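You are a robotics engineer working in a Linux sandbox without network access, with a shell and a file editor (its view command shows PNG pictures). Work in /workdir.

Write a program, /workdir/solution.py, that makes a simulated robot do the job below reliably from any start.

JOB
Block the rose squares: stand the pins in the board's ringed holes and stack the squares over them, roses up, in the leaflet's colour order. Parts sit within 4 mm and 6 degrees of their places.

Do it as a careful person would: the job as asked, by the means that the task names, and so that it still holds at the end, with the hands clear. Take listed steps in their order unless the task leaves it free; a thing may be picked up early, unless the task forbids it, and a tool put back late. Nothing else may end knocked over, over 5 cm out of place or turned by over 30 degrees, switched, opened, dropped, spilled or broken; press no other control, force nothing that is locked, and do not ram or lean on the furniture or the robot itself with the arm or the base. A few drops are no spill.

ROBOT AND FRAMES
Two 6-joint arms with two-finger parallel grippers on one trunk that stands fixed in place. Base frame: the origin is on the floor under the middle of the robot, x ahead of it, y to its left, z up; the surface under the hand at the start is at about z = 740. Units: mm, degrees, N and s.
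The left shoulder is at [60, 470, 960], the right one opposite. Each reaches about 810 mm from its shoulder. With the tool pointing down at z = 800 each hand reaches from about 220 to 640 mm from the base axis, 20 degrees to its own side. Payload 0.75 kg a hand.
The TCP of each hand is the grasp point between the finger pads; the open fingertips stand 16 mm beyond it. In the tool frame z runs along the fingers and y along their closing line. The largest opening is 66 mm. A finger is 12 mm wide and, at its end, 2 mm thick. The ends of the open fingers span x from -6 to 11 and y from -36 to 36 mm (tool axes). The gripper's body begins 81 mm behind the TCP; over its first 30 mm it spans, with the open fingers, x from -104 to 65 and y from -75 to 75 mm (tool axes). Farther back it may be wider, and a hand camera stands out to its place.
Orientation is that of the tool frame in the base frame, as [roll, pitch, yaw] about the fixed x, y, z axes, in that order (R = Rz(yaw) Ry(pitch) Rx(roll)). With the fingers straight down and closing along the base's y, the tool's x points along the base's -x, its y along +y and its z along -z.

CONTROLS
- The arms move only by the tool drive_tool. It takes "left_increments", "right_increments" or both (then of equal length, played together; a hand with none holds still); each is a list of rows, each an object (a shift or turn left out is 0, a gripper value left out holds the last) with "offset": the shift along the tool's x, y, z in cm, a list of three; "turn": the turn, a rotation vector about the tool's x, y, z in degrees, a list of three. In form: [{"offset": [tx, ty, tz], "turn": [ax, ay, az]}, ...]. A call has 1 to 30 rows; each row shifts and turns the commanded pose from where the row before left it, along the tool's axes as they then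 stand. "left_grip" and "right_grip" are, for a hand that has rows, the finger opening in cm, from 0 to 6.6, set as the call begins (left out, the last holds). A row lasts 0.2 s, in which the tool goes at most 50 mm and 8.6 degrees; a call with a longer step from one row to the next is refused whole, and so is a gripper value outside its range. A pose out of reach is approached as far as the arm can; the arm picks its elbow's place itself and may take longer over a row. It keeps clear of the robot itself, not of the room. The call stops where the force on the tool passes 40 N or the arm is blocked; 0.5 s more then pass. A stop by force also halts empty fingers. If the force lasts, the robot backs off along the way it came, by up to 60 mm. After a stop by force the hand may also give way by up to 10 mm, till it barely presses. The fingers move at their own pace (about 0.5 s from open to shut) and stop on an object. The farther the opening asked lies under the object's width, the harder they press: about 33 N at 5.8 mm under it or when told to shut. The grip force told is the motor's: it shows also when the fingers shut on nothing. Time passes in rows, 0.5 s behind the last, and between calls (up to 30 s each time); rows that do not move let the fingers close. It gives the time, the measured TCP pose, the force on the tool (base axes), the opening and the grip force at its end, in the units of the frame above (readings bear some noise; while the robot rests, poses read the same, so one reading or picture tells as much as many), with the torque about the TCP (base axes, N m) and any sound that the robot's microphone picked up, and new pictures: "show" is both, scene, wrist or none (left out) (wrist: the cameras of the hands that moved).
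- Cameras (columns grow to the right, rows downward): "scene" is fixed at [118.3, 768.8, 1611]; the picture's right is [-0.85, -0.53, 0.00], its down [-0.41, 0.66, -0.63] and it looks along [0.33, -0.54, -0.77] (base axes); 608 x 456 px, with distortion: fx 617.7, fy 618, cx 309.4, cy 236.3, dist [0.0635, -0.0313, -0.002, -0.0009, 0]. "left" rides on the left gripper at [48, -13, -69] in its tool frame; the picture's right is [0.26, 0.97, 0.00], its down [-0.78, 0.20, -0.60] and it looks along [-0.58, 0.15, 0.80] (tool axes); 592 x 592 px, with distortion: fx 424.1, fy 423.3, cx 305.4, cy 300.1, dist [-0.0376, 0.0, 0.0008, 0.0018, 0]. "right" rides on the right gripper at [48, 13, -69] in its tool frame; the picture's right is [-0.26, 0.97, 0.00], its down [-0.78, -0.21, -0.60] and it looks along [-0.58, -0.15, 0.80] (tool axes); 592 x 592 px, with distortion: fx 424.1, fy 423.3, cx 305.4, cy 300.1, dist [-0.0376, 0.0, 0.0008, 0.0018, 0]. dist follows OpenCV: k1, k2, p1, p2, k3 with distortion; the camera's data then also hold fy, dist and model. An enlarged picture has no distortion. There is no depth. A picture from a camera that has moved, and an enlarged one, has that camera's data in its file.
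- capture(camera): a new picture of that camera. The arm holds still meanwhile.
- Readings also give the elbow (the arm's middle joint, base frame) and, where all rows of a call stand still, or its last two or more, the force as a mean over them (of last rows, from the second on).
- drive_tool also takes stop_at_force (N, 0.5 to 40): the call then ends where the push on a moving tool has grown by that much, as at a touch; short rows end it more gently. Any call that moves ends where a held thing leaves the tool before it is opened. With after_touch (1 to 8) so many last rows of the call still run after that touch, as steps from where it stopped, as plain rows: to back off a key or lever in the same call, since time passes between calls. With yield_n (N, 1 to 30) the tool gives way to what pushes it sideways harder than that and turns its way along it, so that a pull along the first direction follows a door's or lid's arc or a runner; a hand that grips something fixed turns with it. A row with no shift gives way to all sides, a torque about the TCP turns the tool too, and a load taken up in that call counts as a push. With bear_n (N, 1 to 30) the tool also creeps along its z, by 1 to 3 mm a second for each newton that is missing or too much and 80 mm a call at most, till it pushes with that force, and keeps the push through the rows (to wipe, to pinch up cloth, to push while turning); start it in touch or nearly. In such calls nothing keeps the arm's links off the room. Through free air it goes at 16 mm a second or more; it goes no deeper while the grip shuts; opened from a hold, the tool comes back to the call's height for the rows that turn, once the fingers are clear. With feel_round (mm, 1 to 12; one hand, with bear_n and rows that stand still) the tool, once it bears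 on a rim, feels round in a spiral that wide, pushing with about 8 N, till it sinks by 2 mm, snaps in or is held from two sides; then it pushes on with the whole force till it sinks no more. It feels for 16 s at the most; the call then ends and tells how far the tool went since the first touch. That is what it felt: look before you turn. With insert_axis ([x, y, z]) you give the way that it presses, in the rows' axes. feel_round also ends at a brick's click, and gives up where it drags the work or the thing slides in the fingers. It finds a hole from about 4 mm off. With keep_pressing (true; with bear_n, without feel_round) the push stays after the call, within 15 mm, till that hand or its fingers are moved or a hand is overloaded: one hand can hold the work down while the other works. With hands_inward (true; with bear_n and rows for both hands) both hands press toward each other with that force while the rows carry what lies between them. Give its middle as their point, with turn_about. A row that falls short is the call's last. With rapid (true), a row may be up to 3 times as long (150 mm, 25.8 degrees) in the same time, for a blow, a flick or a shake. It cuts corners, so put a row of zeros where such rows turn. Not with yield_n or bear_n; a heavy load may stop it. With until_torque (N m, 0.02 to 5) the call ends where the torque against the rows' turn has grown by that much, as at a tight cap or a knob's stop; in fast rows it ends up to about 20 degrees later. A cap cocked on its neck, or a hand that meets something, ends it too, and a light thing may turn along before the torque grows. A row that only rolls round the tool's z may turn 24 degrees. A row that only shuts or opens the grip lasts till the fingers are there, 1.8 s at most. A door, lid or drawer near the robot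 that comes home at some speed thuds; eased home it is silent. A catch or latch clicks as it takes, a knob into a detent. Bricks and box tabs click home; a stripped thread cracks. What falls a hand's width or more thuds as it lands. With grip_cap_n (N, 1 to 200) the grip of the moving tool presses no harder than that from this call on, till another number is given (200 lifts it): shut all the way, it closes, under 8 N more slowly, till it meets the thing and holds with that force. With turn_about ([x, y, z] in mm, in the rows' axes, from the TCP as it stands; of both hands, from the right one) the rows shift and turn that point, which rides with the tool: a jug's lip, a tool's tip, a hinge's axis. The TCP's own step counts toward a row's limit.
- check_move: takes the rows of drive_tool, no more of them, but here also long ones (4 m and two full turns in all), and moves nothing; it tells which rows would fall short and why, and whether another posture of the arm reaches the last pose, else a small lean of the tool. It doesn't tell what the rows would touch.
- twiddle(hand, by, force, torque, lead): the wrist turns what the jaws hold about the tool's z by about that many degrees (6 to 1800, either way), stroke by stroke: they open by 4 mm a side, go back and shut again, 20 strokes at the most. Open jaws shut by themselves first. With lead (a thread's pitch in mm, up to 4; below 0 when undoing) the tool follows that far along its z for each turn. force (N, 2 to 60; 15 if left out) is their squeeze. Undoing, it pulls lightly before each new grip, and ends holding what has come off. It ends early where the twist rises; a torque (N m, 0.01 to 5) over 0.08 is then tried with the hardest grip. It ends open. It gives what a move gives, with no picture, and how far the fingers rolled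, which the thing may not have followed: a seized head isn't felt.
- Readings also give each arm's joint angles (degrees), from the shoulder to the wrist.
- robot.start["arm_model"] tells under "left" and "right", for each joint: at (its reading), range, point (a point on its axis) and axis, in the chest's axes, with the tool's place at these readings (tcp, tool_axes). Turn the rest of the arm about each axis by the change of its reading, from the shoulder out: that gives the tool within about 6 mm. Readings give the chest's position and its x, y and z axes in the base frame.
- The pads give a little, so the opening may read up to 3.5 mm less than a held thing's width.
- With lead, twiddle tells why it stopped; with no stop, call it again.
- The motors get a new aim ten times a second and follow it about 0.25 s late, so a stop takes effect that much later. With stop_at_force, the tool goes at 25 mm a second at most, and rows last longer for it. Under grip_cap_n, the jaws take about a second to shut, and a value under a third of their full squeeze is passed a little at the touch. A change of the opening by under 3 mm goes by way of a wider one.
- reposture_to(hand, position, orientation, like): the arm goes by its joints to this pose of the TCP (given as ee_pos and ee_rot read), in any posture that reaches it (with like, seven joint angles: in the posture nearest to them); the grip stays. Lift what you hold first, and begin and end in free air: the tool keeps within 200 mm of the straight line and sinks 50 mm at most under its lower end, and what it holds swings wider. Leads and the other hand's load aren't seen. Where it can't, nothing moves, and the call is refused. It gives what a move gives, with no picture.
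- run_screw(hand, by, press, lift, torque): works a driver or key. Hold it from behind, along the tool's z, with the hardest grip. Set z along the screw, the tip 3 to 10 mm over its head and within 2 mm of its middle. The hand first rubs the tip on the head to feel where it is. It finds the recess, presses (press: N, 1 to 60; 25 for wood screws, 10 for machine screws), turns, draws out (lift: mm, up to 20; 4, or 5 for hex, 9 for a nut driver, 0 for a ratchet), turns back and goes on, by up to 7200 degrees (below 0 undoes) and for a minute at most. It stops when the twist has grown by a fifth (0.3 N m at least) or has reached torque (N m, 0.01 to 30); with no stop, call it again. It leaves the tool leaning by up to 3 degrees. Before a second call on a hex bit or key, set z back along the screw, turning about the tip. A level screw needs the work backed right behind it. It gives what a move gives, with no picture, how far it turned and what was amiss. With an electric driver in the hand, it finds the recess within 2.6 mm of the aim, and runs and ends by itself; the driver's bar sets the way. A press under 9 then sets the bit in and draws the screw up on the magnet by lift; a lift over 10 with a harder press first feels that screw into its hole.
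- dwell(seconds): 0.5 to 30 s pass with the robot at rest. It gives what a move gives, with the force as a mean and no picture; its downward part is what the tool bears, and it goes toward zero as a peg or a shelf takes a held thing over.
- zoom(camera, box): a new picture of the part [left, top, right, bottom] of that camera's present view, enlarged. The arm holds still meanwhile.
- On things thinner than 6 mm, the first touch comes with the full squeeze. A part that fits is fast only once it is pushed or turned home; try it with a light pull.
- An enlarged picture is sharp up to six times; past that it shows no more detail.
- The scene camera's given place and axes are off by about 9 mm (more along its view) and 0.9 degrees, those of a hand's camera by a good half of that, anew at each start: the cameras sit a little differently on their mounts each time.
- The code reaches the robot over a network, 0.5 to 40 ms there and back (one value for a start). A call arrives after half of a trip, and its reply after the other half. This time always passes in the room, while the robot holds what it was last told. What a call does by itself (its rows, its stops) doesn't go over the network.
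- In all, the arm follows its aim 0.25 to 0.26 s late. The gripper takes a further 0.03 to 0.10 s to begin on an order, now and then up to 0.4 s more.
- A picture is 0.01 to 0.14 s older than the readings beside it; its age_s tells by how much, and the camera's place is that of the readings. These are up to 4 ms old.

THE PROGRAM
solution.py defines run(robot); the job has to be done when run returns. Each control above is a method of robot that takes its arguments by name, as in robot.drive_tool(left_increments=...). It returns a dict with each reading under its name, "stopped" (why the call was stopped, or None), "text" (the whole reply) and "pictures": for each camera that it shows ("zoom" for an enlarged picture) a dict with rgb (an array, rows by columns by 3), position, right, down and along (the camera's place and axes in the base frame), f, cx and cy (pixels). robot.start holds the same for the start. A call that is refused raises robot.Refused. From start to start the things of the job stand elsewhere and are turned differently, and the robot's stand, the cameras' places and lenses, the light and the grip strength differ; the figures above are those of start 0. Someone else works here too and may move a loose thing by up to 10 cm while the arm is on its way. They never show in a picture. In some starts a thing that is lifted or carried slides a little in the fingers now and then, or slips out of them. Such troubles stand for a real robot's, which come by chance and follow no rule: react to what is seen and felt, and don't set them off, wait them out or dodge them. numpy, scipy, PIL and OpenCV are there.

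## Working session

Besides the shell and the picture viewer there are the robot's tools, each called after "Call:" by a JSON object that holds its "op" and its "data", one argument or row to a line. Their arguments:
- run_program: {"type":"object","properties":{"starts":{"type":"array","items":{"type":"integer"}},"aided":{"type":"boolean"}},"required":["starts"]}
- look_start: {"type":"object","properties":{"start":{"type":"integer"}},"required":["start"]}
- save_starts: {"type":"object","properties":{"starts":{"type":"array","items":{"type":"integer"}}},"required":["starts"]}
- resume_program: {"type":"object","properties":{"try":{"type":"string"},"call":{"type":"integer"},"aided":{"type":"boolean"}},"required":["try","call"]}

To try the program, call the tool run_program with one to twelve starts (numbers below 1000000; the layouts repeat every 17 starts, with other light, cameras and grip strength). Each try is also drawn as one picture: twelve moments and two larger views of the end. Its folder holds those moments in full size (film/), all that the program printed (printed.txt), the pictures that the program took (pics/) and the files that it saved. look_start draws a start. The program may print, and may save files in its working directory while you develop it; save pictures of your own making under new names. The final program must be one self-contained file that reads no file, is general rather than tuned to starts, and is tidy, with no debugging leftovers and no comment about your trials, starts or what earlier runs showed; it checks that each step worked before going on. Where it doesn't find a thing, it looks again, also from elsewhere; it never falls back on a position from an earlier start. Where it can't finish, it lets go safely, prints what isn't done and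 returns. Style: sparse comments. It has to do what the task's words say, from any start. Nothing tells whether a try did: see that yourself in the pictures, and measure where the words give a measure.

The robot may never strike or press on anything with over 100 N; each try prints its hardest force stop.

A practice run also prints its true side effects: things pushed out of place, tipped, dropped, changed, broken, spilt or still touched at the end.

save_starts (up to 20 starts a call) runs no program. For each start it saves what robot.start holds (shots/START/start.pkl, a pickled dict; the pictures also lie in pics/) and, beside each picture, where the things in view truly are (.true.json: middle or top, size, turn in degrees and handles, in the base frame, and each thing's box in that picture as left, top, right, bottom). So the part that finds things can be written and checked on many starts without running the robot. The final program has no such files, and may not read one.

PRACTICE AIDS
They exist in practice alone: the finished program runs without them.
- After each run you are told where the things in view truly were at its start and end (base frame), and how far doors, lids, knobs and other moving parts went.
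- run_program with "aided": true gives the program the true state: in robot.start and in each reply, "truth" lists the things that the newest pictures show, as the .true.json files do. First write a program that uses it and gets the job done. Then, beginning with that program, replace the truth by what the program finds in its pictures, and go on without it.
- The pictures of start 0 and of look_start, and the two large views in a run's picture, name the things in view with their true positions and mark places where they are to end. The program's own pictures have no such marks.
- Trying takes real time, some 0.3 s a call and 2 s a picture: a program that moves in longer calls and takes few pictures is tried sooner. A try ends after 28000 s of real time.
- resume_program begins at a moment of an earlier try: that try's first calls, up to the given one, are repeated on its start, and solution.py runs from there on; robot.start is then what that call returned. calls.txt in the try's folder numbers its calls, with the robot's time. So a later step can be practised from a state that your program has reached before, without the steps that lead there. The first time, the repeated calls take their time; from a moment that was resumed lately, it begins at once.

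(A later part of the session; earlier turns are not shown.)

```bash
cd /workdir && ls -la . src dev runs && cat src/a_geom.py src/b_cam.py
```

```text
.:
total 60
drwxr-xr-x  8 agent agent  4096 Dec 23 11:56 .
drwxr-xr-x 22 root  root   4096 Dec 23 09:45 ..
drwxr-xr-x  2 agent agent  4096 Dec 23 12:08 dev
drwxr-xr-x  2 agent agent  4096 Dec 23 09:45 pics
drwxr-xr-x 12 agent agent  4096 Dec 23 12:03 runs
drwxr-xr-x 19 agent agent  4096 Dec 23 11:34 shots
-rw-r--r--  1 agent agent 23355 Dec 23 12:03 solution.py
drwxr-xr-x  2 agent agent  4096 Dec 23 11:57 src
drwxr-xr-x  3 agent agent  4096 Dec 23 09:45 start0

dev:
total 10856
drwxr-xr-x 2 agent agent    4096 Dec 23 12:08 .
drwxr-xr-x 8 agent agent    4096 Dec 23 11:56 ..
-rw-r--r-- 1 agent agent   27666 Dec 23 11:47 D2.pkl
-rw-r--r-- 1 agent agent   27485 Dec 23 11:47 D4.pkl
-rw-r--r-- 1 agent agent   19371 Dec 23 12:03 S.py
-rw-r--r-- 1 agent agent     801 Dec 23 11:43 a1.py
-rw-r--r-- 1 agent agent    1081 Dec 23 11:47 a2.py
-rw-r--r-- 1 agent agent    1111 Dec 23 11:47 a3.py
-rw-r--r-- 1 agent agent    1972 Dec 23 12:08 a4.py
-rw-r--r-- 1 agent agent    2112 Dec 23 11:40 base.py
-rw-r--r-- 1 agent agent     353 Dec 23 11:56 build.py
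-rw-r--r-- 1 agent agent    1367 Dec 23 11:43 kin.py
-rw-r--r-- 1 agent agent 2631649 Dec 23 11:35 m0.png
-rw-r--r-- 1 agent agent 2608891 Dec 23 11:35 m1.png
-rw-r--r-- 1 agent agent 2154598 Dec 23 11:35 m2.png
-rw-r--r-- 1 agent agent    1138 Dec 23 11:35 mont.py
-rw-r--r-- 1 agent agent     696 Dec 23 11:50 plot.py
-rw-r--r-- 1 agent agent    1191 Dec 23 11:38 reach.py
-rw-r--r-- 1 agent agent     767 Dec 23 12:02 shape.py
-rw-r--r-- 1 agent agent     416 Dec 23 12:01 show.py
-rw-r--r-- 1 agent agent 1135252 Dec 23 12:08 t.png
-rw-r--r-- 1 agent agent 2411142 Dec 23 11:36 t2.png
-rw-r--r-- 1 agent agent     578 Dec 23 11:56 t_board.py
-rw-r--r-- 1 agent agent     735 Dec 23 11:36 tile.py
-rw-r--r-- 1 agent agent     431 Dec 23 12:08 util.py
-rw-r--r-- 1 agent agent    3968 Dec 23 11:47 vis0.py
-rw-r--r-- 1 agent agent    2823 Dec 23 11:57 x1.py
-rw-r--r-- 1 agent agent    2033 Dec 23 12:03 x2.py
-rw-r--r-- 1 agent agent    1947 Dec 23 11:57 x_common.py

runs:
total 48
drwxr-xr-x 12 agent agent 4096 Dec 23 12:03 .
drwxr-xr-x  8 agent agent 4096 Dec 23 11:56 ..
drwxr-xr-x  3 agent agent 4096 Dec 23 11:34 002_start1
drwxr-xr-x  4 agent agent 4096 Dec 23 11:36 003_start0
drwxr-xr-x  4 agent agent 4096 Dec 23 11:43 004_start2
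drwxr-xr-x  4 agent agent 4096 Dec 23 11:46 005_start2
drwxr-xr-x  4 agent agent 4096 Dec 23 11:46 005_start4
drwxr-xr-x  4 agent agent 4096 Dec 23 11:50 006_start4
drwxr-xr-x  4 agent agent 4096 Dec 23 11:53 007_start4
drwxr-xr-x  4 agent agent 4096 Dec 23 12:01 008_start2
drwxr-xr-x  4 agent agent 4096 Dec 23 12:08 009_start13
drwxr-xr-x  4 agent agent 4096 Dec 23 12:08 009_start9

src:
total 36
drwxr-xr-x 2 agent agent 4096 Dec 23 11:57 .
drwxr-xr-x 8 agent agent 4096 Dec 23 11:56 ..
-rw-r--r-- 1 agent agent 1788 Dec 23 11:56 a_geom.py
-rw-r--r-- 1 agent agent 2892 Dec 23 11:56 b_cam.py
-rw-r--r-- 1 agent agent 5998 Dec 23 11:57 c_board.py
-rw-r--r-- 1 agent agent 8693 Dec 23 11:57 f_arm.py
"""Stand the pins in the blocking board and stack the rose squares over them."""
import itertools

import cv2
import numpy as np
from scipy.optimize import least_squares
from scipy.spatial.transform import Rotation

UP = np.array([0.0, 0.0, 1.0])
TABLE = 740.0


# ---------------------------------------------------------------- geometry

def norm(v, axis=None):
    return np.linalg.norm(v, axis=axis)


def turn(vector):
    return cv2.Rodrigues(np.radians(np.asarray(vector, float)))[0]


def turn_of(R):
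    return Rotation.from_matrix(R[:3, :3]).as_rotvec(degrees=True)


def pose(R=np.eye(3), p=(0, 0, 0)):
    T = np.eye(4)
    T[:3, :3], T[:3, 3] = R, p
    return T


def flat_pose(x, y, z, yaw):
    return pose(turn([0, 0, yaw]), [x, y, z])


def nudge(six):
    return pose(turn(six[3:6]), six[:3])


def inverse(T):
    return pose(T[:3, :3].T, -T[:3, :3].T @ T[:3, 3])


def carry(T, points):
    return np.asarray(points, float) @ T[:3, :3].T + T[:3, 3]


def shifted(T, by):
    return pose(T[:3, :3], T[:3, 3] + by)


def bearing(v):
    return np.degrees(np.arctan2(v[1], v[0]))


def yaw_of(T):
    return bearing(T[:2, 0])


def lean_of(axis):
    return np.degrees(np.arccos(np.clip(axis[2] / norm(axis), -1, 1)))


def wrap(angle, period=360.0):
    return (angle + period / 2) % period - period / 2


def levelled(T):
    return flat_pose(*T[:3, 3], yaw_of(T))


def blend(A, B, share):
    R = turn(share * turn_of(B[:3, :3] @ A[:3, :3].T)) @ A[:3, :3]
    return pose(R, A[:3, 3] + share * (B[:3, 3] - A[:3, 3]))


def hand_axes(heading, tilt):
    """Fingers down, then swung by tilt towards the heading; the closing line stays level."""
    return turn([0, 0, heading]) @ turn([0, -tilt, 0]) @ np.diag([-1.0, 1.0, -1.0])


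class Trouble(Exception):
    pass


# ---------------------------------------------------------------- pictures

class View:
    """A picture with its lens and the best known pose of its camera."""

    def __init__(self, picture):
        self.rgb = np.ascontiguousarray(picture["rgb"])
        axes = np.array([picture["right"], picture["down"], picture["along"]], float).T
        u, _, vt = np.linalg.svd(axes)
        self.told = self.pose = pose(u @ vt, picture["position"])
        self.K = np.array([[picture["f"], 0, picture["cx"]],
                           [0, picture.get("fy", picture["f"]), picture["cy"]], [0, 0, 1.0]])
        self.dist = np.array(picture.get("dist", np.zeros(5)), float)

    def project(self, local):
        z = np.maximum(local[..., 2], 1e-3)
        x, y = local[..., 0] / z, local[..., 1] / z
        k1, k2, p1, p2, k3 = self.dist
        r = np.minimum(x * x + y * y, 1.5)
        gain = 1 + r * (k1 + r * (k2 + r * k3))
        u = x * gain + 2 * p1 * x * y + p2 * (r + 2 * x * x)
        v = y * gain + p1 * (r + 2 * y * y) + 2 * p2 * x * y
        return np.stack([self.K[0, 0] * u + self.K[0, 2], self.K[1, 1] * v + self.K[1, 2]], -1)

    def pixels(self, points):
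        return self.project(carry(inverse(self.pose), points))

    def rays(self, pixels):
        flat = cv2.undistortPoints(np.asarray(pixels, float).reshape(-1, 1, 2), self.K, self.dist)
        return np.c_[flat.reshape(-1, 2), np.ones(len(flat))] @ self.pose[:3, :3].T

    def at_height(self, pixels, z):
        rays, eye = self.rays(pixels), self.pose[:3, 3]
        return eye + rays * ((z - eye[2]) / np.minimum(rays[:, 2], -1e-3))[:, None]

    def inside(self, pixels, margin=0):
        size = np.array(self.rgb.shape[1::-1]) - 1
        return np.all((pixels >= margin) & (pixels <= size - margin), -1)

    def plan(self, frame, half_x, half_y, scale, image=None):
        """The picture laid flat on the xy plane of a frame, at scale pixels a millimetre."""
        xs = np.arange(-half_x * scale, half_x * scale + 1) / scale
        ys = np.arange(-half_y * scale, half_y * scale + 1) / scale
        T = inverse(self.pose) @ frame
        local = xs[None, :, None] * T[:3, 0] + ys[:, None, None] * T[:3, 1] + T[:3, 3]
        return sample(self.rgb if image is None else image, self.project(local))

    def locate(self, points, pixels, guess):
        """The pose of a thing whose points lie at these pixels."""
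        T = inverse(self.pose) @ guess
        r, t = cv2.solvePnPRefineLM(np.ascontiguousarray(points), np.ascontiguousarray(pixels), self.K,
                                    self.dist, cv2.Rodrigues(T[:3, :3])[0], T[:3, 3:].copy())
        return self.pose @ pose(cv2.Rodrigues(r)[0], t.ravel())


def sample(image, pixels):
    pixels = np.clip(pixels, -1e4, 1e4).astype(np.float32)
    return cv2.remap(image, pixels[..., 0], pixels[..., 1], cv2.INTER_LINEAR, borderValue=0)
```

```bash
cd /workdir && cat src/c_board.py src/f_arm.py
```

```text
# ---------------------------------------------------------------- the board

BOARD_TOP = TABLE + 25
HOLES = np.array([[x, y, 0.0] for x in range(-110, 111, 20) for y in range(-60, 61, 20)])
RINGS = {"large": np.array([[x, y, 0.0] for x in (-110, -30) for y in (-40, 40)]),
         "small": np.array([[x, y, 0.0] for x in (30, 90) for y in (-40, 20)])}
CHAMFER = 0.7


def ring_blobs(view, frame, half_x, half_y):
    scale = 1.5
    r, g, b = cv2.split(cv2.GaussianBlur(view.plan(frame, half_x, half_y, scale).astype(np.float32), (0, 0), 0.7) + 6)
    wood = [cv2.medianBlur(np.clip(100 * a, 0, 255).astype(np.uint8), 41) / 100 for a in (g / r, b / r)]
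    found = {}
    for size, mask in (("large", g / r < 0.74 * wood[0]), ("small", b / r > 2.0 * wood[1] + 0.05)):
        mask &= (r > 16) & (wood[1] < 0.72) & (wood[0] > 0.55)
        count, _, stats, middles = cv2.connectedComponentsWithStats(mask.astype(np.uint8))
        found[size] = np.array([[*(middles[i] / scale - [half_x, half_y]), 0] for i in range(1, count)
                                if 9 < min(stats[i, 2:4]) / scale and max(stats[i, 2:4]) / scale < 25
                                and stats[i, 4] > 50 * scale ** 2]).reshape(-1, 3)
    return found


def ring_matches(blobs):
    """Pairings of blobs with the board's rings, the fullest first."""
    seen = np.vstack([blobs[size] for size in RINGS])
    model = np.vstack(list(RINGS.values()))
    alike = np.repeat([0, 1], 4)[:, None] == np.repeat([0, 1], [len(blobs[size]) for size in RINGS])
    pairs, found = np.argwhere(alike), {}
    for (a, i), (b, j) in itertools.combinations(pairs, 2):
        span = norm(model[b] - model[a])
        if a == b or abs(norm(seen[j] - seen[i]) - span) > 4 + 0.12 * span:
            continue
        R = turn([0, 0, bearing(seen[j] - seen[i]) - bearing(model[b] - model[a])])
        T = pose(R, (seen[i] + seen[j] - R @ (model[a] + model[b])) / 2)
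        gap = np.where(alike, norm(carry(T, model)[:, None] - seen, 2), 99)
        near = np.flatnonzero(gap.min(1) < 14)
        if len(near) >= 3:
            key = tuple(zip(near, gap.argmin(1)[near]))
            found[key] = (len(near) - gap.min(1)[near].mean() / 20, T, model[near], seen[gap.argmin(1)[near]])
    return [match[1:] for match in sorted(found.values(), key=lambda match: -match[0])]


def hole_pixels(view, board, window):
    scale = 3
    plan = view.plan(board, 130, 80, scale).astype(np.float32)
    grey = np.log(plan[..., 0] + plan[..., 1] + 8)
    radius = np.hypot(*np.mgrid[-15:16, -15:16]) / scale
    core, rim = (radius < 2.6).astype(np.float32), ((radius > 3.2) & (radius < 4.4)).astype(np.float32)
    darkness = cv2.filter2D(grey, -1, rim / rim.sum() - core / core.sum())
    angles, radii = np.arange(16) * np.pi / 8, np.arange(1.2, 4.6, 0.1)
    spokes = np.c_[np.cos(angles), np.sin(angles)]
    w, points, places = int(window * scale), [], []
    for hole in HOLES:
        j, i = ((hole[:2] + [130, 80]) * scale).astype(int)
        patch = darkness[i - w:i + w + 1, j - w:j + w + 1]
        di, dj = np.unravel_index(patch.argmax(), patch.shape)
        if patch[di, dj] < 0.17 or min(di, dj) == 0 or max(di, dj) == 2 * w:
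            continue
        middle = np.array([j + dj - w, i + di - w])
        profile = sample(grey, middle + scale * spokes[:, None] * radii[None, :, None])
        around = profile[:, -6:].mean(1)
        red, _, blue = plan[middle[1] - 14:middle[1] + 15, middle[0] - 14:middle[0] + 15].mean((0, 1))
        if np.ptp(around) > 0.45 or blue > 0.75 * red:
            continue
        rise = np.maximum(np.diff(np.exp(profile - around[:, None]), axis=1), 0) ** 3
        edge = rise @ (radii[:-1] + 0.05) / (rise.sum(1) + 1e-12)
        points.append(hole - CHAMFER * UP)
        places.append([*(middle / scale - [130, 80] + spokes.T @ edge / 8), 0])
    return np.array(points), view.pixels(carry(board, np.reshape(places, (-1, 3))))


def track_board(view, board, windows=(6, 2.5, 1.5)):
    """Fit the grid of holes from a guess good to a few millimetres: (pose, points, pixels) or None."""
    for window in windows:
        points, pixels = hole_pixels(view, board, window)
        for _ in range(3):
            if len(points) < 10 or np.linalg.svd(points - points.mean(0))[1][1] < 30:
                return None
            board = view.locate(points, pixels, board)
            error = norm(view.pixels(carry(board, points)) - pixels, 1)
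            good = error < max(2.5 * np.median(error), 0.5)
            points, pixels = points[good], pixels[good]
    millimetres = np.median(error) * norm(board[:3, 3] - view.pose[:3, 3]) / view.K[0, 0]
    return (board, points, pixels) if millimetres < 0.45 and lean_of(board[:3, 2]) < 10 else None


def ring_votes(view, board, points):
    """Among the holes seen: how many bear the ring that they should, and how many are amiss."""
    angles = np.arange(12) * np.pi / 6
    circle = np.c_[np.cos(angles), np.sin(angles), 0 * angles]
    points = points * [1, 1, 0]
    ring, wood = (np.median(sample(view.rgb, view.pixels(carry(board, points[:, None] + r * circle))), 1) + 6.0
                  for r in (6.3, 10))
    ratio = (ring / ring[:, :1]) / (wood / wood[:, :1])
    seen = np.c_[ratio[:, 1] < 0.76, ratio[:, 2] > 1.8]
    due = np.array([norm(points[:, None] - rings, 2).min(1) < 1 for rings in RINGS.values()]).T
    return (seen & due).sum(), (seen != due).sum()


def find_board(view, around, half_x=230, half_y=230):
    frame = pose(p=[*around[:2], BOARD_TOP])
    for T, model, seen in ring_matches(ring_blobs(view, frame, half_x, half_y))[:5]:
        board = frame @ T
        if len(model) > 3:
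            board = view.locate(model, view.pixels(carry(frame, seen)), board)
        found = track_board(view, board)
        if found and len(found[1]) >= 16:
            right, amiss = ring_votes(view, *found[:2])
            if right >= 3 and not amiss or right >= 5 and amiss == 1:
                return found
    return None


# ---------------------------------------------------------------- the arms

LINKS = np.array([[0, 0, 0], [60, 0, 300], [0, 0, 200], [0, 0, 99.7], [0, 0, 104.7], [0, 0, 95.0]])
SIX = [0, 1, 3, 4, 5, 6]
# Degrees by which each joint's command has to lead it: at rest, and further either way to move it.
REST_LEAD = np.array([0.0, -1.5, -0.3, 0.0, -0.1, 0.0])
DRAG = np.array([0.14, 1.22, 0.22, 0.1, 0.15, 0.12])


class Arm:
    """One arm. Poses are true ones: the readings corrected by the calibrated joint offsets."""

    def __init__(self, robot, side):
        self.robot, self.side = robot, side
        start = robot.start
        model = start["arm_model"][side]
        self.shoulder = np.add(start["chest position"], model["point"][1])
        spin = [0, 0, np.sign(model["axis"][0][2])]
        self.axes = np.array([spin, [0, 1, 0], [0, 1, 0], spin, [0, 1, 0], spin])
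        self.limits = np.array(model["range"])[SIX]
        self.offsets = np.zeros(6)
        self.take(start)
        self.told_mount = inverse(self.read) @ View(start["pictures"][side]).told
        self.mount = self.told_mount
        self.command = None
        self.lead = REST_LEAD.copy()

    def chain(self, q):
        R, p, axes, points = np.eye(3), self.shoulder, [], []
        for axis, link, angle in zip(self.axes, LINKS, q):
            axes.append(R @ axis)
            points.append(p)
            R = R @ turn(axis * angle)
            p = p + R @ link
        return pose(R, p), np.array(axes), np.array(points)

    def forward(self, q):
        return self.chain(q)[0]

    def posture(self, T):
        """Joint angles for a pose, with the elbow up and the forearm rolled least; None if out of reach."""
        upper, fore = norm(LINKS[1]), LINKS[2, 2] + LINKS[3, 2]
        wrist = T[:3, 3] - LINKS[4:, 2].sum() * T[:3, 2] - self.shoulder
        span, sign = norm(wrist), self.axes[0, 2]
        if not 120 < span < upper + fore:
            return None
        crook = np.degrees(np.arctan2(LINKS[1, 0], LINKS[1, 2]))
        rise = np.degrees(np.arccos((upper ** 2 + span ** 2 - fore ** 2) / (2 * upper * span)))
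        bend = 180 - np.degrees(np.arccos((upper ** 2 + fore ** 2 - span ** 2) / (2 * upper * fore)))
        slope = lean_of(wrist) - rise
        frame = turn([0, 0, bearing(wrist)]) @ turn([0, slope + bend, 0])
        z = frame.T @ T[:3, 2]
        roll = wrap(bearing(z), 180) if norm(z[:2]) > 1e-6 else 0.0
        frame = frame @ turn([0, 0, roll])
        z = frame.T @ T[:3, 2]
        pitch = bearing([z[2], z[0]])
        twist = bearing((frame @ turn([0, pitch, 0])).T @ T[:3, 0])
        return np.array([sign * bearing(wrist), slope - crook, bend + crook, sign * roll, pitch, sign * twist])

    def solve(self, T, q, about=(0, 0, 0), loose=False):
        """Joint angles near q that bring a point of the tool, and its axes, to those of T.

        If loose, the turn about the vertical is left to the arm, which keeps its forearm unrolled.
        """
        q, goal = np.array(q, float), carry(T, about)
        for _ in range(30):
            F, axes, points = self.chain(q)
            point, wanted = carry(F, about), T[:3, :3]
            if loose:
                M = F[:3, :3] @ wanted.T
                wanted = turn([0, 0, bearing([M[0, 0] + M[1, 1], M[1, 0] - M[0, 1]])]) @ wanted
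            J = np.vstack([np.radians(np.cross(axes, point - points).T), 3 * axes.T])
            error = np.r_[goal - point, 3 * turn_of(wanted @ F[:3, :3].T)]
            if loose:
                J[5], error[5] = np.eye(6)[3], -q[3]
            step = np.linalg.solve(J.T @ J + 0.02 * np.eye(6), J.T @ error)
            q += step / max(1, abs(step).max() / 12)
            if abs(step).max() < 0.003:
                break
        return q

    def take(self, reply):
        self.reply = reply
        self.read = pose(Rotation.from_euler("xyz", reply[self.side + "_ee_rot"], degrees=True).as_matrix(),
                         reply[self.side + "_ee_pos"])
        self.q_read = self.solve(self.read, np.array(reply[self.side + "_joint angles"])[SIX])
        self.width = reply[self.side + "_gripper_width"]

    @property
    def q(self):
        return self.q_read + self.offsets

    @property
    def tool(self):
        return self.forward(self.q)

    def look(self, box=None):
        if box is None:
            view = View(self.robot.capture(camera=self.side)["pictures"][self.side])
        else:
            view = View(self.robot.zoom(camera=self.side, box=[int(b) for b in box])["pictures"]["zoom"])
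        view.q_read = self.q_read = self.solve(view.told @ inverse(self.told_mount), self.q_read)
        view.tool = self.tool
        view.pose = view.tool @ self.mount
        return view

    def swing(self, q):
        """Go by the joints, through free air. This also makes the commanded pose known."""
        aim = q - self.offsets + self.lead
        T = self.forward(aim)
        angles = Rotation.from_matrix(T[:3, :3]).as_euler("xyz", degrees=True)
        self.take(self.robot.reposture_to(hand=self.side, position=T[:3, 3].tolist(), orientation=angles.tolist(),
                                          like=np.insert(aim, 2, 0).tolist()))
        self.command = aim

    def drive(self, aims, grip=None, **options):
        """Play a list of commanded joint angles; tells whether they ran to the end."""
        rows, T = [], self.forward(self.command)
        for aim in aims:
            begin, end = T, self.forward(aim)
            step = inverse(begin) @ end
            parts = int(max(norm(step[:3, 3]) / 48, norm(turn_of(step)) / 8.2)) + 1
            for i in range(parts):
                step = inverse(T) @ blend(begin, end, (i + 1) / parts)
                rows.append({"offset": (step[:3, 3] / 10).tolist(), "turn": turn_of(step).tolist()})
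                T = T @ step
        if grip is not None:
            options[self.side + "_grip"] = grip / 10
        for first in range(0, len(rows), 30):
            self.take(self.robot.drive_tool(**{self.side + "_increments": rows[first:first + 30]}, **options))
            if self.reply["stopped"]:
                self.command = self.q_read + self.lead
                return False
        self.command = aims[-1]
        return True

    def follow(self, postures, relax=True, **options):
        """Pass through postures, leading each joint by its friction, then let the leads go."""
        aims, last, side = [], self.q, np.zeros(6)
        for q in postures:
            moving = abs(q - last) > 0.03
            side, last = np.where(moving, np.sign(q - last), side), np.where(moving, q, last)
            aims.append(q - self.offsets + self.lead + side * DRAG)
        aims.append(aims[-1])
        if relax:
            aims.append(postures[-1] - self.offsets + self.lead)
        return self.drive(aims, **options)

    def line(self, T, step=25.0, start=None, **how):
        q = self.q if start is None else start
        begin = self.forward(q)
        end = self.forward(self.solve(T, q, **how)) if how.get("loose") else T
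        count = int(max(norm(end[:3, 3] - begin[:3, 3]) / step, norm(turn_of(inverse(begin) @ end)) / 6)) + 1
        postures = []
        for i in range(count):
            q = self.solve(blend(begin, end, (i + 1) / count), q)
            postures.append(q)
        return postures

    def move(self, T, step=25.0, about=(0, 0, 0), loose=False, **options):
        return self.follow(self.line(T, step, about=about, loose=loose), **options)

    def grip(self, opening, **options):
        return self.drive([self.command] * 4, grip=opening, **options)

    def calibrate(self, sightings, board):
        """Fit the joint offsets, the camera's mount and the board's pose to sightings of its holes."""
        spread = np.r_[0.3, 1, 1, 3, 3, 3, 6, 6, 6, 0.6, 0.6, 0.6, 50, 50, 2, 10]

        def unpack(x):
            return x[:6], self.told_mount @ nudge(x[6:12]), flat_pose(*(board[:3, 3] + x[12:15]), yaw_of(board) + x[15])

        def misfit(x):
            offsets, mount, place = unpack(x)
            parts = [0.3 * x / spread]
            for view, points, pixels in sightings:
                local = carry(inverse(self.forward(view.q_read + offsets) @ mount) @ place, points)
                parts.append(((view.project(local) - pixels) * local[:, 2:] / view.K[0, 0]).ravel() * 3 / len(points) ** 0.5)
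            return np.concatenate(parts)

        board = pose(board[:3, :3], [*board[:2, 3], BOARD_TOP])
        fit = least_squares(misfit, np.zeros(16), x_scale=spread, max_nfev=30)
        self.offsets, self.mount, board = unpack(fit.x)
        return board, norm(fit.fun[16:]) / 3 / len(sightings) ** 0.5
```

```bash
cd /workdir && cat dev/build.py dev/x_common.py dev/x1.py dev/x2.py dev/util.py dev/a4.py dev/show.py dev/tile.py dev/reach.py
```

```text
import glob,sys
parts=sorted(glob.glob('/workdir/src/*.py'))
def text(): return ''.join(open(p).read() for p in parts)
if __name__=='__main__':
    t=text()
    for e in sys.argv[1:]: t+='\n\n'+open(e).read()
    open('/workdir/solution.py','w').write(t.rstrip()+'\n')
    open('/workdir/dev/S.py','w').write(text())
    compile(t,'solution.py','exec')
import pickle
np.set_printoptions(precision=2,suppress=True,linewidth=200)
LOG=[]
def keep(tag,view,**kw):
    LOG.append(dict(tag=tag,rgb=view.rgb,K=view.K,dist=view.dist,pose=view.pose,told=view.told,tool=getattr(view,'tool',None),q_read=getattr(view,'q_read',None),**kw));return view
def save(): pickle.dump(LOG,open('log.pkl','wb'))
def truth(reply,name): return [t for t in reply.get('truth',[]) if name in t['name']]
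def hover(arm,p,tilt,dh=0): return pose(hand_axes(bearing(np.array(p)-arm.shoulder)+dh,tilt),p)
def need_tilt(arm,p,span=575):
    for t in range(0,70):
        T=hover(arm,p,t)
        if norm(T[:3,3]-199.7*T[:3,2]-arm.shoulder)<span: return t
    return 70
def calib(arm,c):
    u=np.array([*c[:2],0])-arm.shoulder*[1,1,0];u/=norm(u);w=np.cross(UP,u);S=[];B=None
    for a,b,z,dt,dh in((-90,0,960,0,0),(-70,40,890,5,35),(-70,-30,890,5,-35),(-50,30,880,28,0),(-20,-30,880,12,0),(-110,0,900,0,0)):
        p=np.array([*c[:2],z])+a*u+b*w
        arm.swing(arm.posture(hover(arm,p,need_tilt(arm,p)+dt,dh)))
        v=arm.look();r=find_board(v,c)
        if r: S.append((v,r[1],r[2]));B=r[0]
        print('calib',r and len(r[1]))
    B,e=arm.calibrate(S,B)
    print('offsets',arm.offsets,'mount',(inverse(arm.told_mount)@arm.mount)[:3,3],turn_of(inverse(arm.told_mount)@arm.mount),'rms',e,'board',B[:3,3],yaw_of(B))
    return B
def settle(arm,T,tol=.8,n=6,about=(0,0,0),loose=False,tag='',**kw):
    o=''
    for i in range(n):
        arm.move(T,about=about,loose=loose,**kw);e=carry(arm.tool,about)-carry(T,about);o+=' %s'%e.round(1)
        if norm(e[:2])<tol and abs(e[2])<2*tol: break
    print(tag,'settle',o,arm.reply['stopped'])
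def scene_zoom(robot,p,half):
    v=View(robot.start['pictures']['scene']);u=v.pixels(np.array(p,float));h=half*v.K[0,0]/norm(p-v.pose[:3,3])
    return View(robot.zoom(camera='scene',box=[int(x) for x in np.clip([u[0]-h,u[1]-h,u[0]+h,u[1]+h],0,[607,455,607,455])])['pictures']['zoom'])
def run(robot):
    L,R=Arm(robot,'left'),Arm(robot,'right')
    b=truth(robot.start,'board')[0];Bt=flat_pose(*b['centre'][:2],765,b['yaw'])
    R.swing(R.posture(hover(R,[330,-330,1000],0)))
    B=calib(L,b['centre']);W=B@inverse(Bt)
    v=View(robot.start['pictures']['scene']);p=np.array([430,200,900.]);d=p-v.pose[:3,3];d/=norm(d)
    z=-UP+d*(d@UP);z/=norm(z)
    for x in(d,np.cross(d,z)):
        if x@(L.shoulder-p)<0: x=-x
        T=pose(np.c_[x,np.cross(z,x),z],p);L.swing(L.posture(T));L.grip(36)
        keep('shape',scene_zoom(robot,p-60*z,135),tool2=L.tool)
    pins=sorted([carry(W,t['centre']) for t in truth(robot.start,'pin')],key=lambda p:norm(p-L.shoulder))
    p=np.array([400,-10,900.]);R.swing(R.posture(hover(R,p,30)))
    for pin,hole,tilt,depth in((pins[0],RINGS['small'][3],45,24),(pins[1],RINGS['large'][0],15,10)):
        p=np.r_[pin[:2],831-depth];T=hover(L,p,tilt)
        L.swing(L.posture(shifted(T,[0,0,80])));L.grip(24);keep('above',L.look())
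        settle(L,shifted(T,[0,0,depth+22]),loose=True,tag='pre');keep('pre',L.look())
        settle(L,T,loose=True,step=12,tag='at');keep('at',L.look());print(L.q)
        L.grip(0);print('width',L.width,L.reply['left_gripper_force'],L.tool[:3,3]-p);keep('shut',L.look())
        tip=carry(inverse(L.tool),[*pin[:2],746]);tip[1]=0;print('tip',tip)
        L.move(shifted(L.tool,[0,0,100]),step=15,loose=True,about=tip);keep('lifted',L.look())
        h=carry(B,hole)
        def at(dz):
            T=pose(hand_axes(bearing(h-L.shoulder),tilt));T[:3,3]=h+[0,0,dz]-T[:3,:3]@tip;return T
        L.move(at(80),loose=True,about=tip)
        settle(L,at(6),about=tip,loose=True,tag='hover');print(L.q)
        v=keep('hover',L.look(),tip=tip,hole=h);r=track_board(v,B);print('board',r and (len(r[1]),carry(r[0],hole)-h))
        u=v.pixels(h);keep('hoverz',L.look([u[0]-70,max(0,u[1]-50),u[0]+70,max(0,u[1]-50)+140]),tip=tip,hole=h)
        vr=R.look();r=find_board(vr,b['centre']);u=vr.pixels(carry(r[0] if r else B,hole+[0,0,25]));box=[u[0]-70,u[1]-70,u[0]+70,u[1]+70]
        keep('obs',R.look(box))
        L.move(at(-12),step=4,about=tip,loose=True,relax=False);print('down',carry(L.tool,tip)-h,L.reply['left_ft_force'],L.reply['stopped'])
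        keep('in',L.look());keep('obs',R.look(box))
        if carry(L.tool,tip)[2]>h[2]-5:
            L.drive([L.command]*3,bear_n=8,feel_round=4,insert_axis=(L.tool[:3,:3].T@-UP).tolist());print(L.reply['text'][-500:],carry(L.tool,tip)-h)
            keep('obs',R.look(box))
        L.grip(24);L.move(shifted(L.tool,[0,0,70]),step=15);r=robot.capture(camera='scene');print([t for t in truth(r,'pin') if t['centre'][0]>450],carry(Bt,hole))
    print(truth(robot.capture(camera='right'),'leaflet'),truth(robot.capture(camera='left'),'leaflet'),truth(robot.capture(camera='scene'),'block'))
    save()
def calib2(arm,c,poses):
    S=[];B=None
    for T in poses:
        q=arm.posture(T)
        if q is None: continue
        arm.swing(q);v=arm.look()
        r=(B is not None and len(S)>1 and track_board(v,B)) or find_board(v,c)
        keep('cal',v,side=arm.side,found=r)
        if r:
            S.append((v,r[1],r[2]));B,e=arm.calibrate(S,r[0] if B is None else B)
    print(arm.side,len(S),'offsets',arm.offsets,'mount',(inverse(arm.told_mount)@arm.mount)[:3,3],turn_of(inverse(arm.told_mount)@arm.mount),'rms %.2f'%e,B[:3,3])
    return B
def run(robot):
    rng=np.random.default_rng(0)
    L,R=Arm(robot,'left'),Arm(robot,'right')
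    b=truth(robot.start,'board')[0];c=np.array(b['centre'])
    R.swing(R.posture(hover(R,[330,-330,1000],0)))
    u=(c-L.shoulder)*[1,1,0];u/=norm(u);w=np.cross(UP,u);P=[]
    for a,bb,z,dt,dh in((-90,0,960,0,0),(-70,40,890,5,-35),(-70,-30,890,5,35),(-50,30,880,28,0),(-20,-30,880,12,0),(-110,0,900,0,0),(-60,60,880,0,-80),(-60,-40,880,0,70),(-10,0,830,35,0)):
        p=np.array([*c[:2],z])+a*u+bb*w;P.append(hover(L,p,need_tilt(L,p)+dt,dh))
    calib2(L,c,P)
    for arm,p in((L,[430,380,900]),(R,[430,-200,900])):
        arm.swing(arm.posture(hover(arm,p,0)))
        for g in(66,36,12):
            arm.grip(g);v=keep('f',arm.look(),side=arm.side,w=arm.width,mount=arm.mount,tm=arm.told_mount)
            for s in(-1,1):
                x=v.pixels(carry(arm.tool,[3,s*g/2,14]));keep('fz',arm.look([*(x-50),*(x+50)]),side=arm.side,w=arm.width,s=s)
    D=[]
    for i in range(22):
        r=rng.uniform(330,750);az=np.radians(rng.uniform(-45,-10));p=L.shoulder+[r*np.cos(az),r*np.sin(az),0];p[2]=rng.uniform(890,920)
        if p[0]>640: continue
        T=hover(L,p,need_tilt(L,p)+rng.choice([0,10,30])*(r<600));L.swing(L.posture(T))
        for k,d in enumerate(([0,0,-20],[0,0,-20],[0,0,-20],[0,0,0],[0,0,0],[3,3,0],[3,3,0],[-3,3,-3])):
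            q0=L.q;qs=L.line(shifted(T,d),12,loose=True);L.follow(qs);D.append((i,k,q0,np.array(qs),L.q))
    LOG.append(dict(tag='D',D=D));save()
import pickle,sys,glob,time; sys.path.insert(0,'/workdir/dev')
from S import *
from reach import things
from tile import tile
np.set_printoptions(precision=2,suppress=True,linewidth=200)
def mk(e):
    v=View.__new__(View);v.__dict__.update(e);return v
class Fake:
    def __init__(s,n): s.start=pickle.load(open(f'/workdir/shots/{n%17}/start.pkl','rb'))
def log(run): return pickle.load(open(f'/workdir/runs/{run}/log.pkl','rb'))
from util import *
for run,s in(('009_start9',9),('009_start13',13)):
    L=log(run);arm=Arm(Fake(s),'left');S=[]
    for e in L:
        if e['tag']=='cal':
            v=mk(e);v.pose=v.told;r=e['found'];ok=ring_votes(mk(e),r[0],r[1]);print(len(r[1]),ok,end=' | ')
            if ok[1]==0 and ok[0]>0: S.append((v,r[1],r[2]));B=r[0]
    B,err=arm.calibrate(S,B);print('\n',arm.offsets,(inverse(arm.told_mount)@arm.mount)[:3,3],err,B[:3,3])
    for side in('left',):
        ws={}
        for e in L:
            if e['tag']=='fz' and e['side']==side:
                v=mk(e);v.pose=arm.mount;g=v.rgb.max(2);m=(g<.62*np.median(g[:100])).astype(np.uint8)
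                n,l=cv2.connectedComponents(m);yy,xx=np.nonzero(l==l[450,296+e['s']*150]);i=np.argmax(-e['s']*xx*.7-yy*.7)
                ws.setdefault(e['s'],[]).append((e['w'],v.rays([[xx[i],yy[i]]])[0]))
        def res(x):
            o=[]
            for sg in ws:
                for w,r in ws[sg]:
                    d=np.array([x[0],sg*(w/2+x[3])+x[1],x[2]])-arm.mount[:3,3];o+=list(np.cross(d,r/norm(r)))
            return o
        f=least_squares(res,[5,0,16,0]);print('vertex',f.x,np.std(f.fun))
    D=L[-1]['D'];rows=[]
    for i,k,q0,qs,q1 in D:
        last=q0;side=np.zeros(6)
        for q in qs:
            mv=abs(q-last)>.03;side,last=np.where(mv,np.sign(q-last),side),np.where(mv,q,last)
        T,ax,pt=arm.chain(qs[-1]);h=lambda p:np.hypot(*(p-arm.shoulder)[:2]);com=T[:3,3]-110*T[:3,2]
        rows.append((k,side,q1-qs[-1],qs[-1]-q0,h(com),h(com)-h(pt[2]),h(com)-h(pt[4])))
    for j in range(6):
        o='j%d'%j
        for sd in(-1,0,1):
            R=[r for r in rows if r[1][j]==sd]
            if len(R)<5: continue
            e=np.array([r[2][j] for r in R]);X=np.c_[np.ones(len(R)),[(r[4+{2:1,4:2}.get(j,0)]-{2:300,4:30}.get(j,500))/100 for r in R]];c=np.linalg.lstsq(X,e,rcond=None)[0]
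            o+=' | side %d n %d fit %s sd %.2f'%(sd,len(R),c,np.std(e-X@c))
        print(o)
import pickle,sys; sys.path.insert(0,'/workdir/dev')
from tile import *
L=pickle.load(open(sys.argv[1]+'/log.pkl','rb'))
if len(sys.argv)==2: print([(i,e['tag']) for i,e in enumerate(L)]);sys.exit()
ims=[]
for i in eval(sys.argv[4]):
    im=L[i]['rgb'][...,::-1].copy();cv2.putText(im,'%d %s'%(i,L[i]['tag']),(5,22),0,.7,(0,255,255),2);ims.append(im)
tile(ims,'/workdir/dev/t.png',int(sys.argv[2]),int(sys.argv[3]))
import sys, cv2, numpy as np
def tile(files,out,cols=3,size=600):
    ims=[]
    for f in files:
        im=cv2.imread(f) if isinstance(f,str) else f
        s=size/max(im.shape[:2]); im=cv2.resize(im,None,fx=s,fy=s,interpolation=cv2.INTER_AREA if s<1 else cv2.INTER_CUBIC)
        c=np.zeros((size,size,3),np.uint8); c[:im.shape[0],:im.shape[1]]=im[:size,:size]
        if isinstance(f,str): cv2.putText(c,f.split('/')[-1][:-4],(5,18),0,0.55,(0,255,255),2)
        ims.append(c)
    while len(ims)%cols: ims.append(np.zeros((size,size,3),np.uint8))
    cv2.imwrite(out,np.vstack([np.hstack(ims[i:i+cols]) for i in range(0,len(ims),cols)]))
if __name__=='__main__':
    tile(sys.argv[4:],sys.argv[1],int(sys.argv[2]),int(sys.argv[3]))
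import pickle, numpy as np, json
def things(s):
    t={}
    for c in ('scene','left','right'):
        for th in json.load(open(f'shots/{s}/pics/000_{c}.true.json'))['things']:
            t[(th['name'],tuple(th['centre']))]=th
    return list(t.values())
if __name__=='__main__':
  for s in range(17):
    d=pickle.load(open(f'shots/{s}/start.pkl','rb'))
    L=np.array(d['arm_model']['left']['point'][1][:2]);R=np.array(d['arm_model']['right']['point'][1][:2])
    T=things(s)
    b=[t for t in T if 'board' in t['name']][0]
    a=np.radians(b['yaw']);M=np.array([[np.cos(a),-np.sin(a)],[np.sin(a),np.cos(a)]])
    f=lambda p:'%d/%d'%(np.linalg.norm(p[:2]-L),np.linalg.norm(p[:2]-R))
    g=lambda x,y:np.array(b['centre'][:2])+M@[x,y]
    print(s,L,R,'red',[f(g(x,y)) for x in(-110,-30) for y in(-40,40)],'blue',[f(g(x,y)) for x in(30,90) for y in(-40,20)])
    P=np.array([t['centre'] for t in T if 'pin' in t['name']])
    dl=np.linalg.norm(P[:,:2]-L,axis=1);dr=np.linalg.norm(P[:,:2]-R,axis=1)
    print('    stacks',f(g(-70,0)),f(g(60,-10)),'pins L %d-%d R %d-%d'%(dl.min(),dl.max(),dr.min(),dr.max()),'sq',[t['name'][0]+f(np.array(t['centre'])) for t in T if 'square' in t['name']])
```

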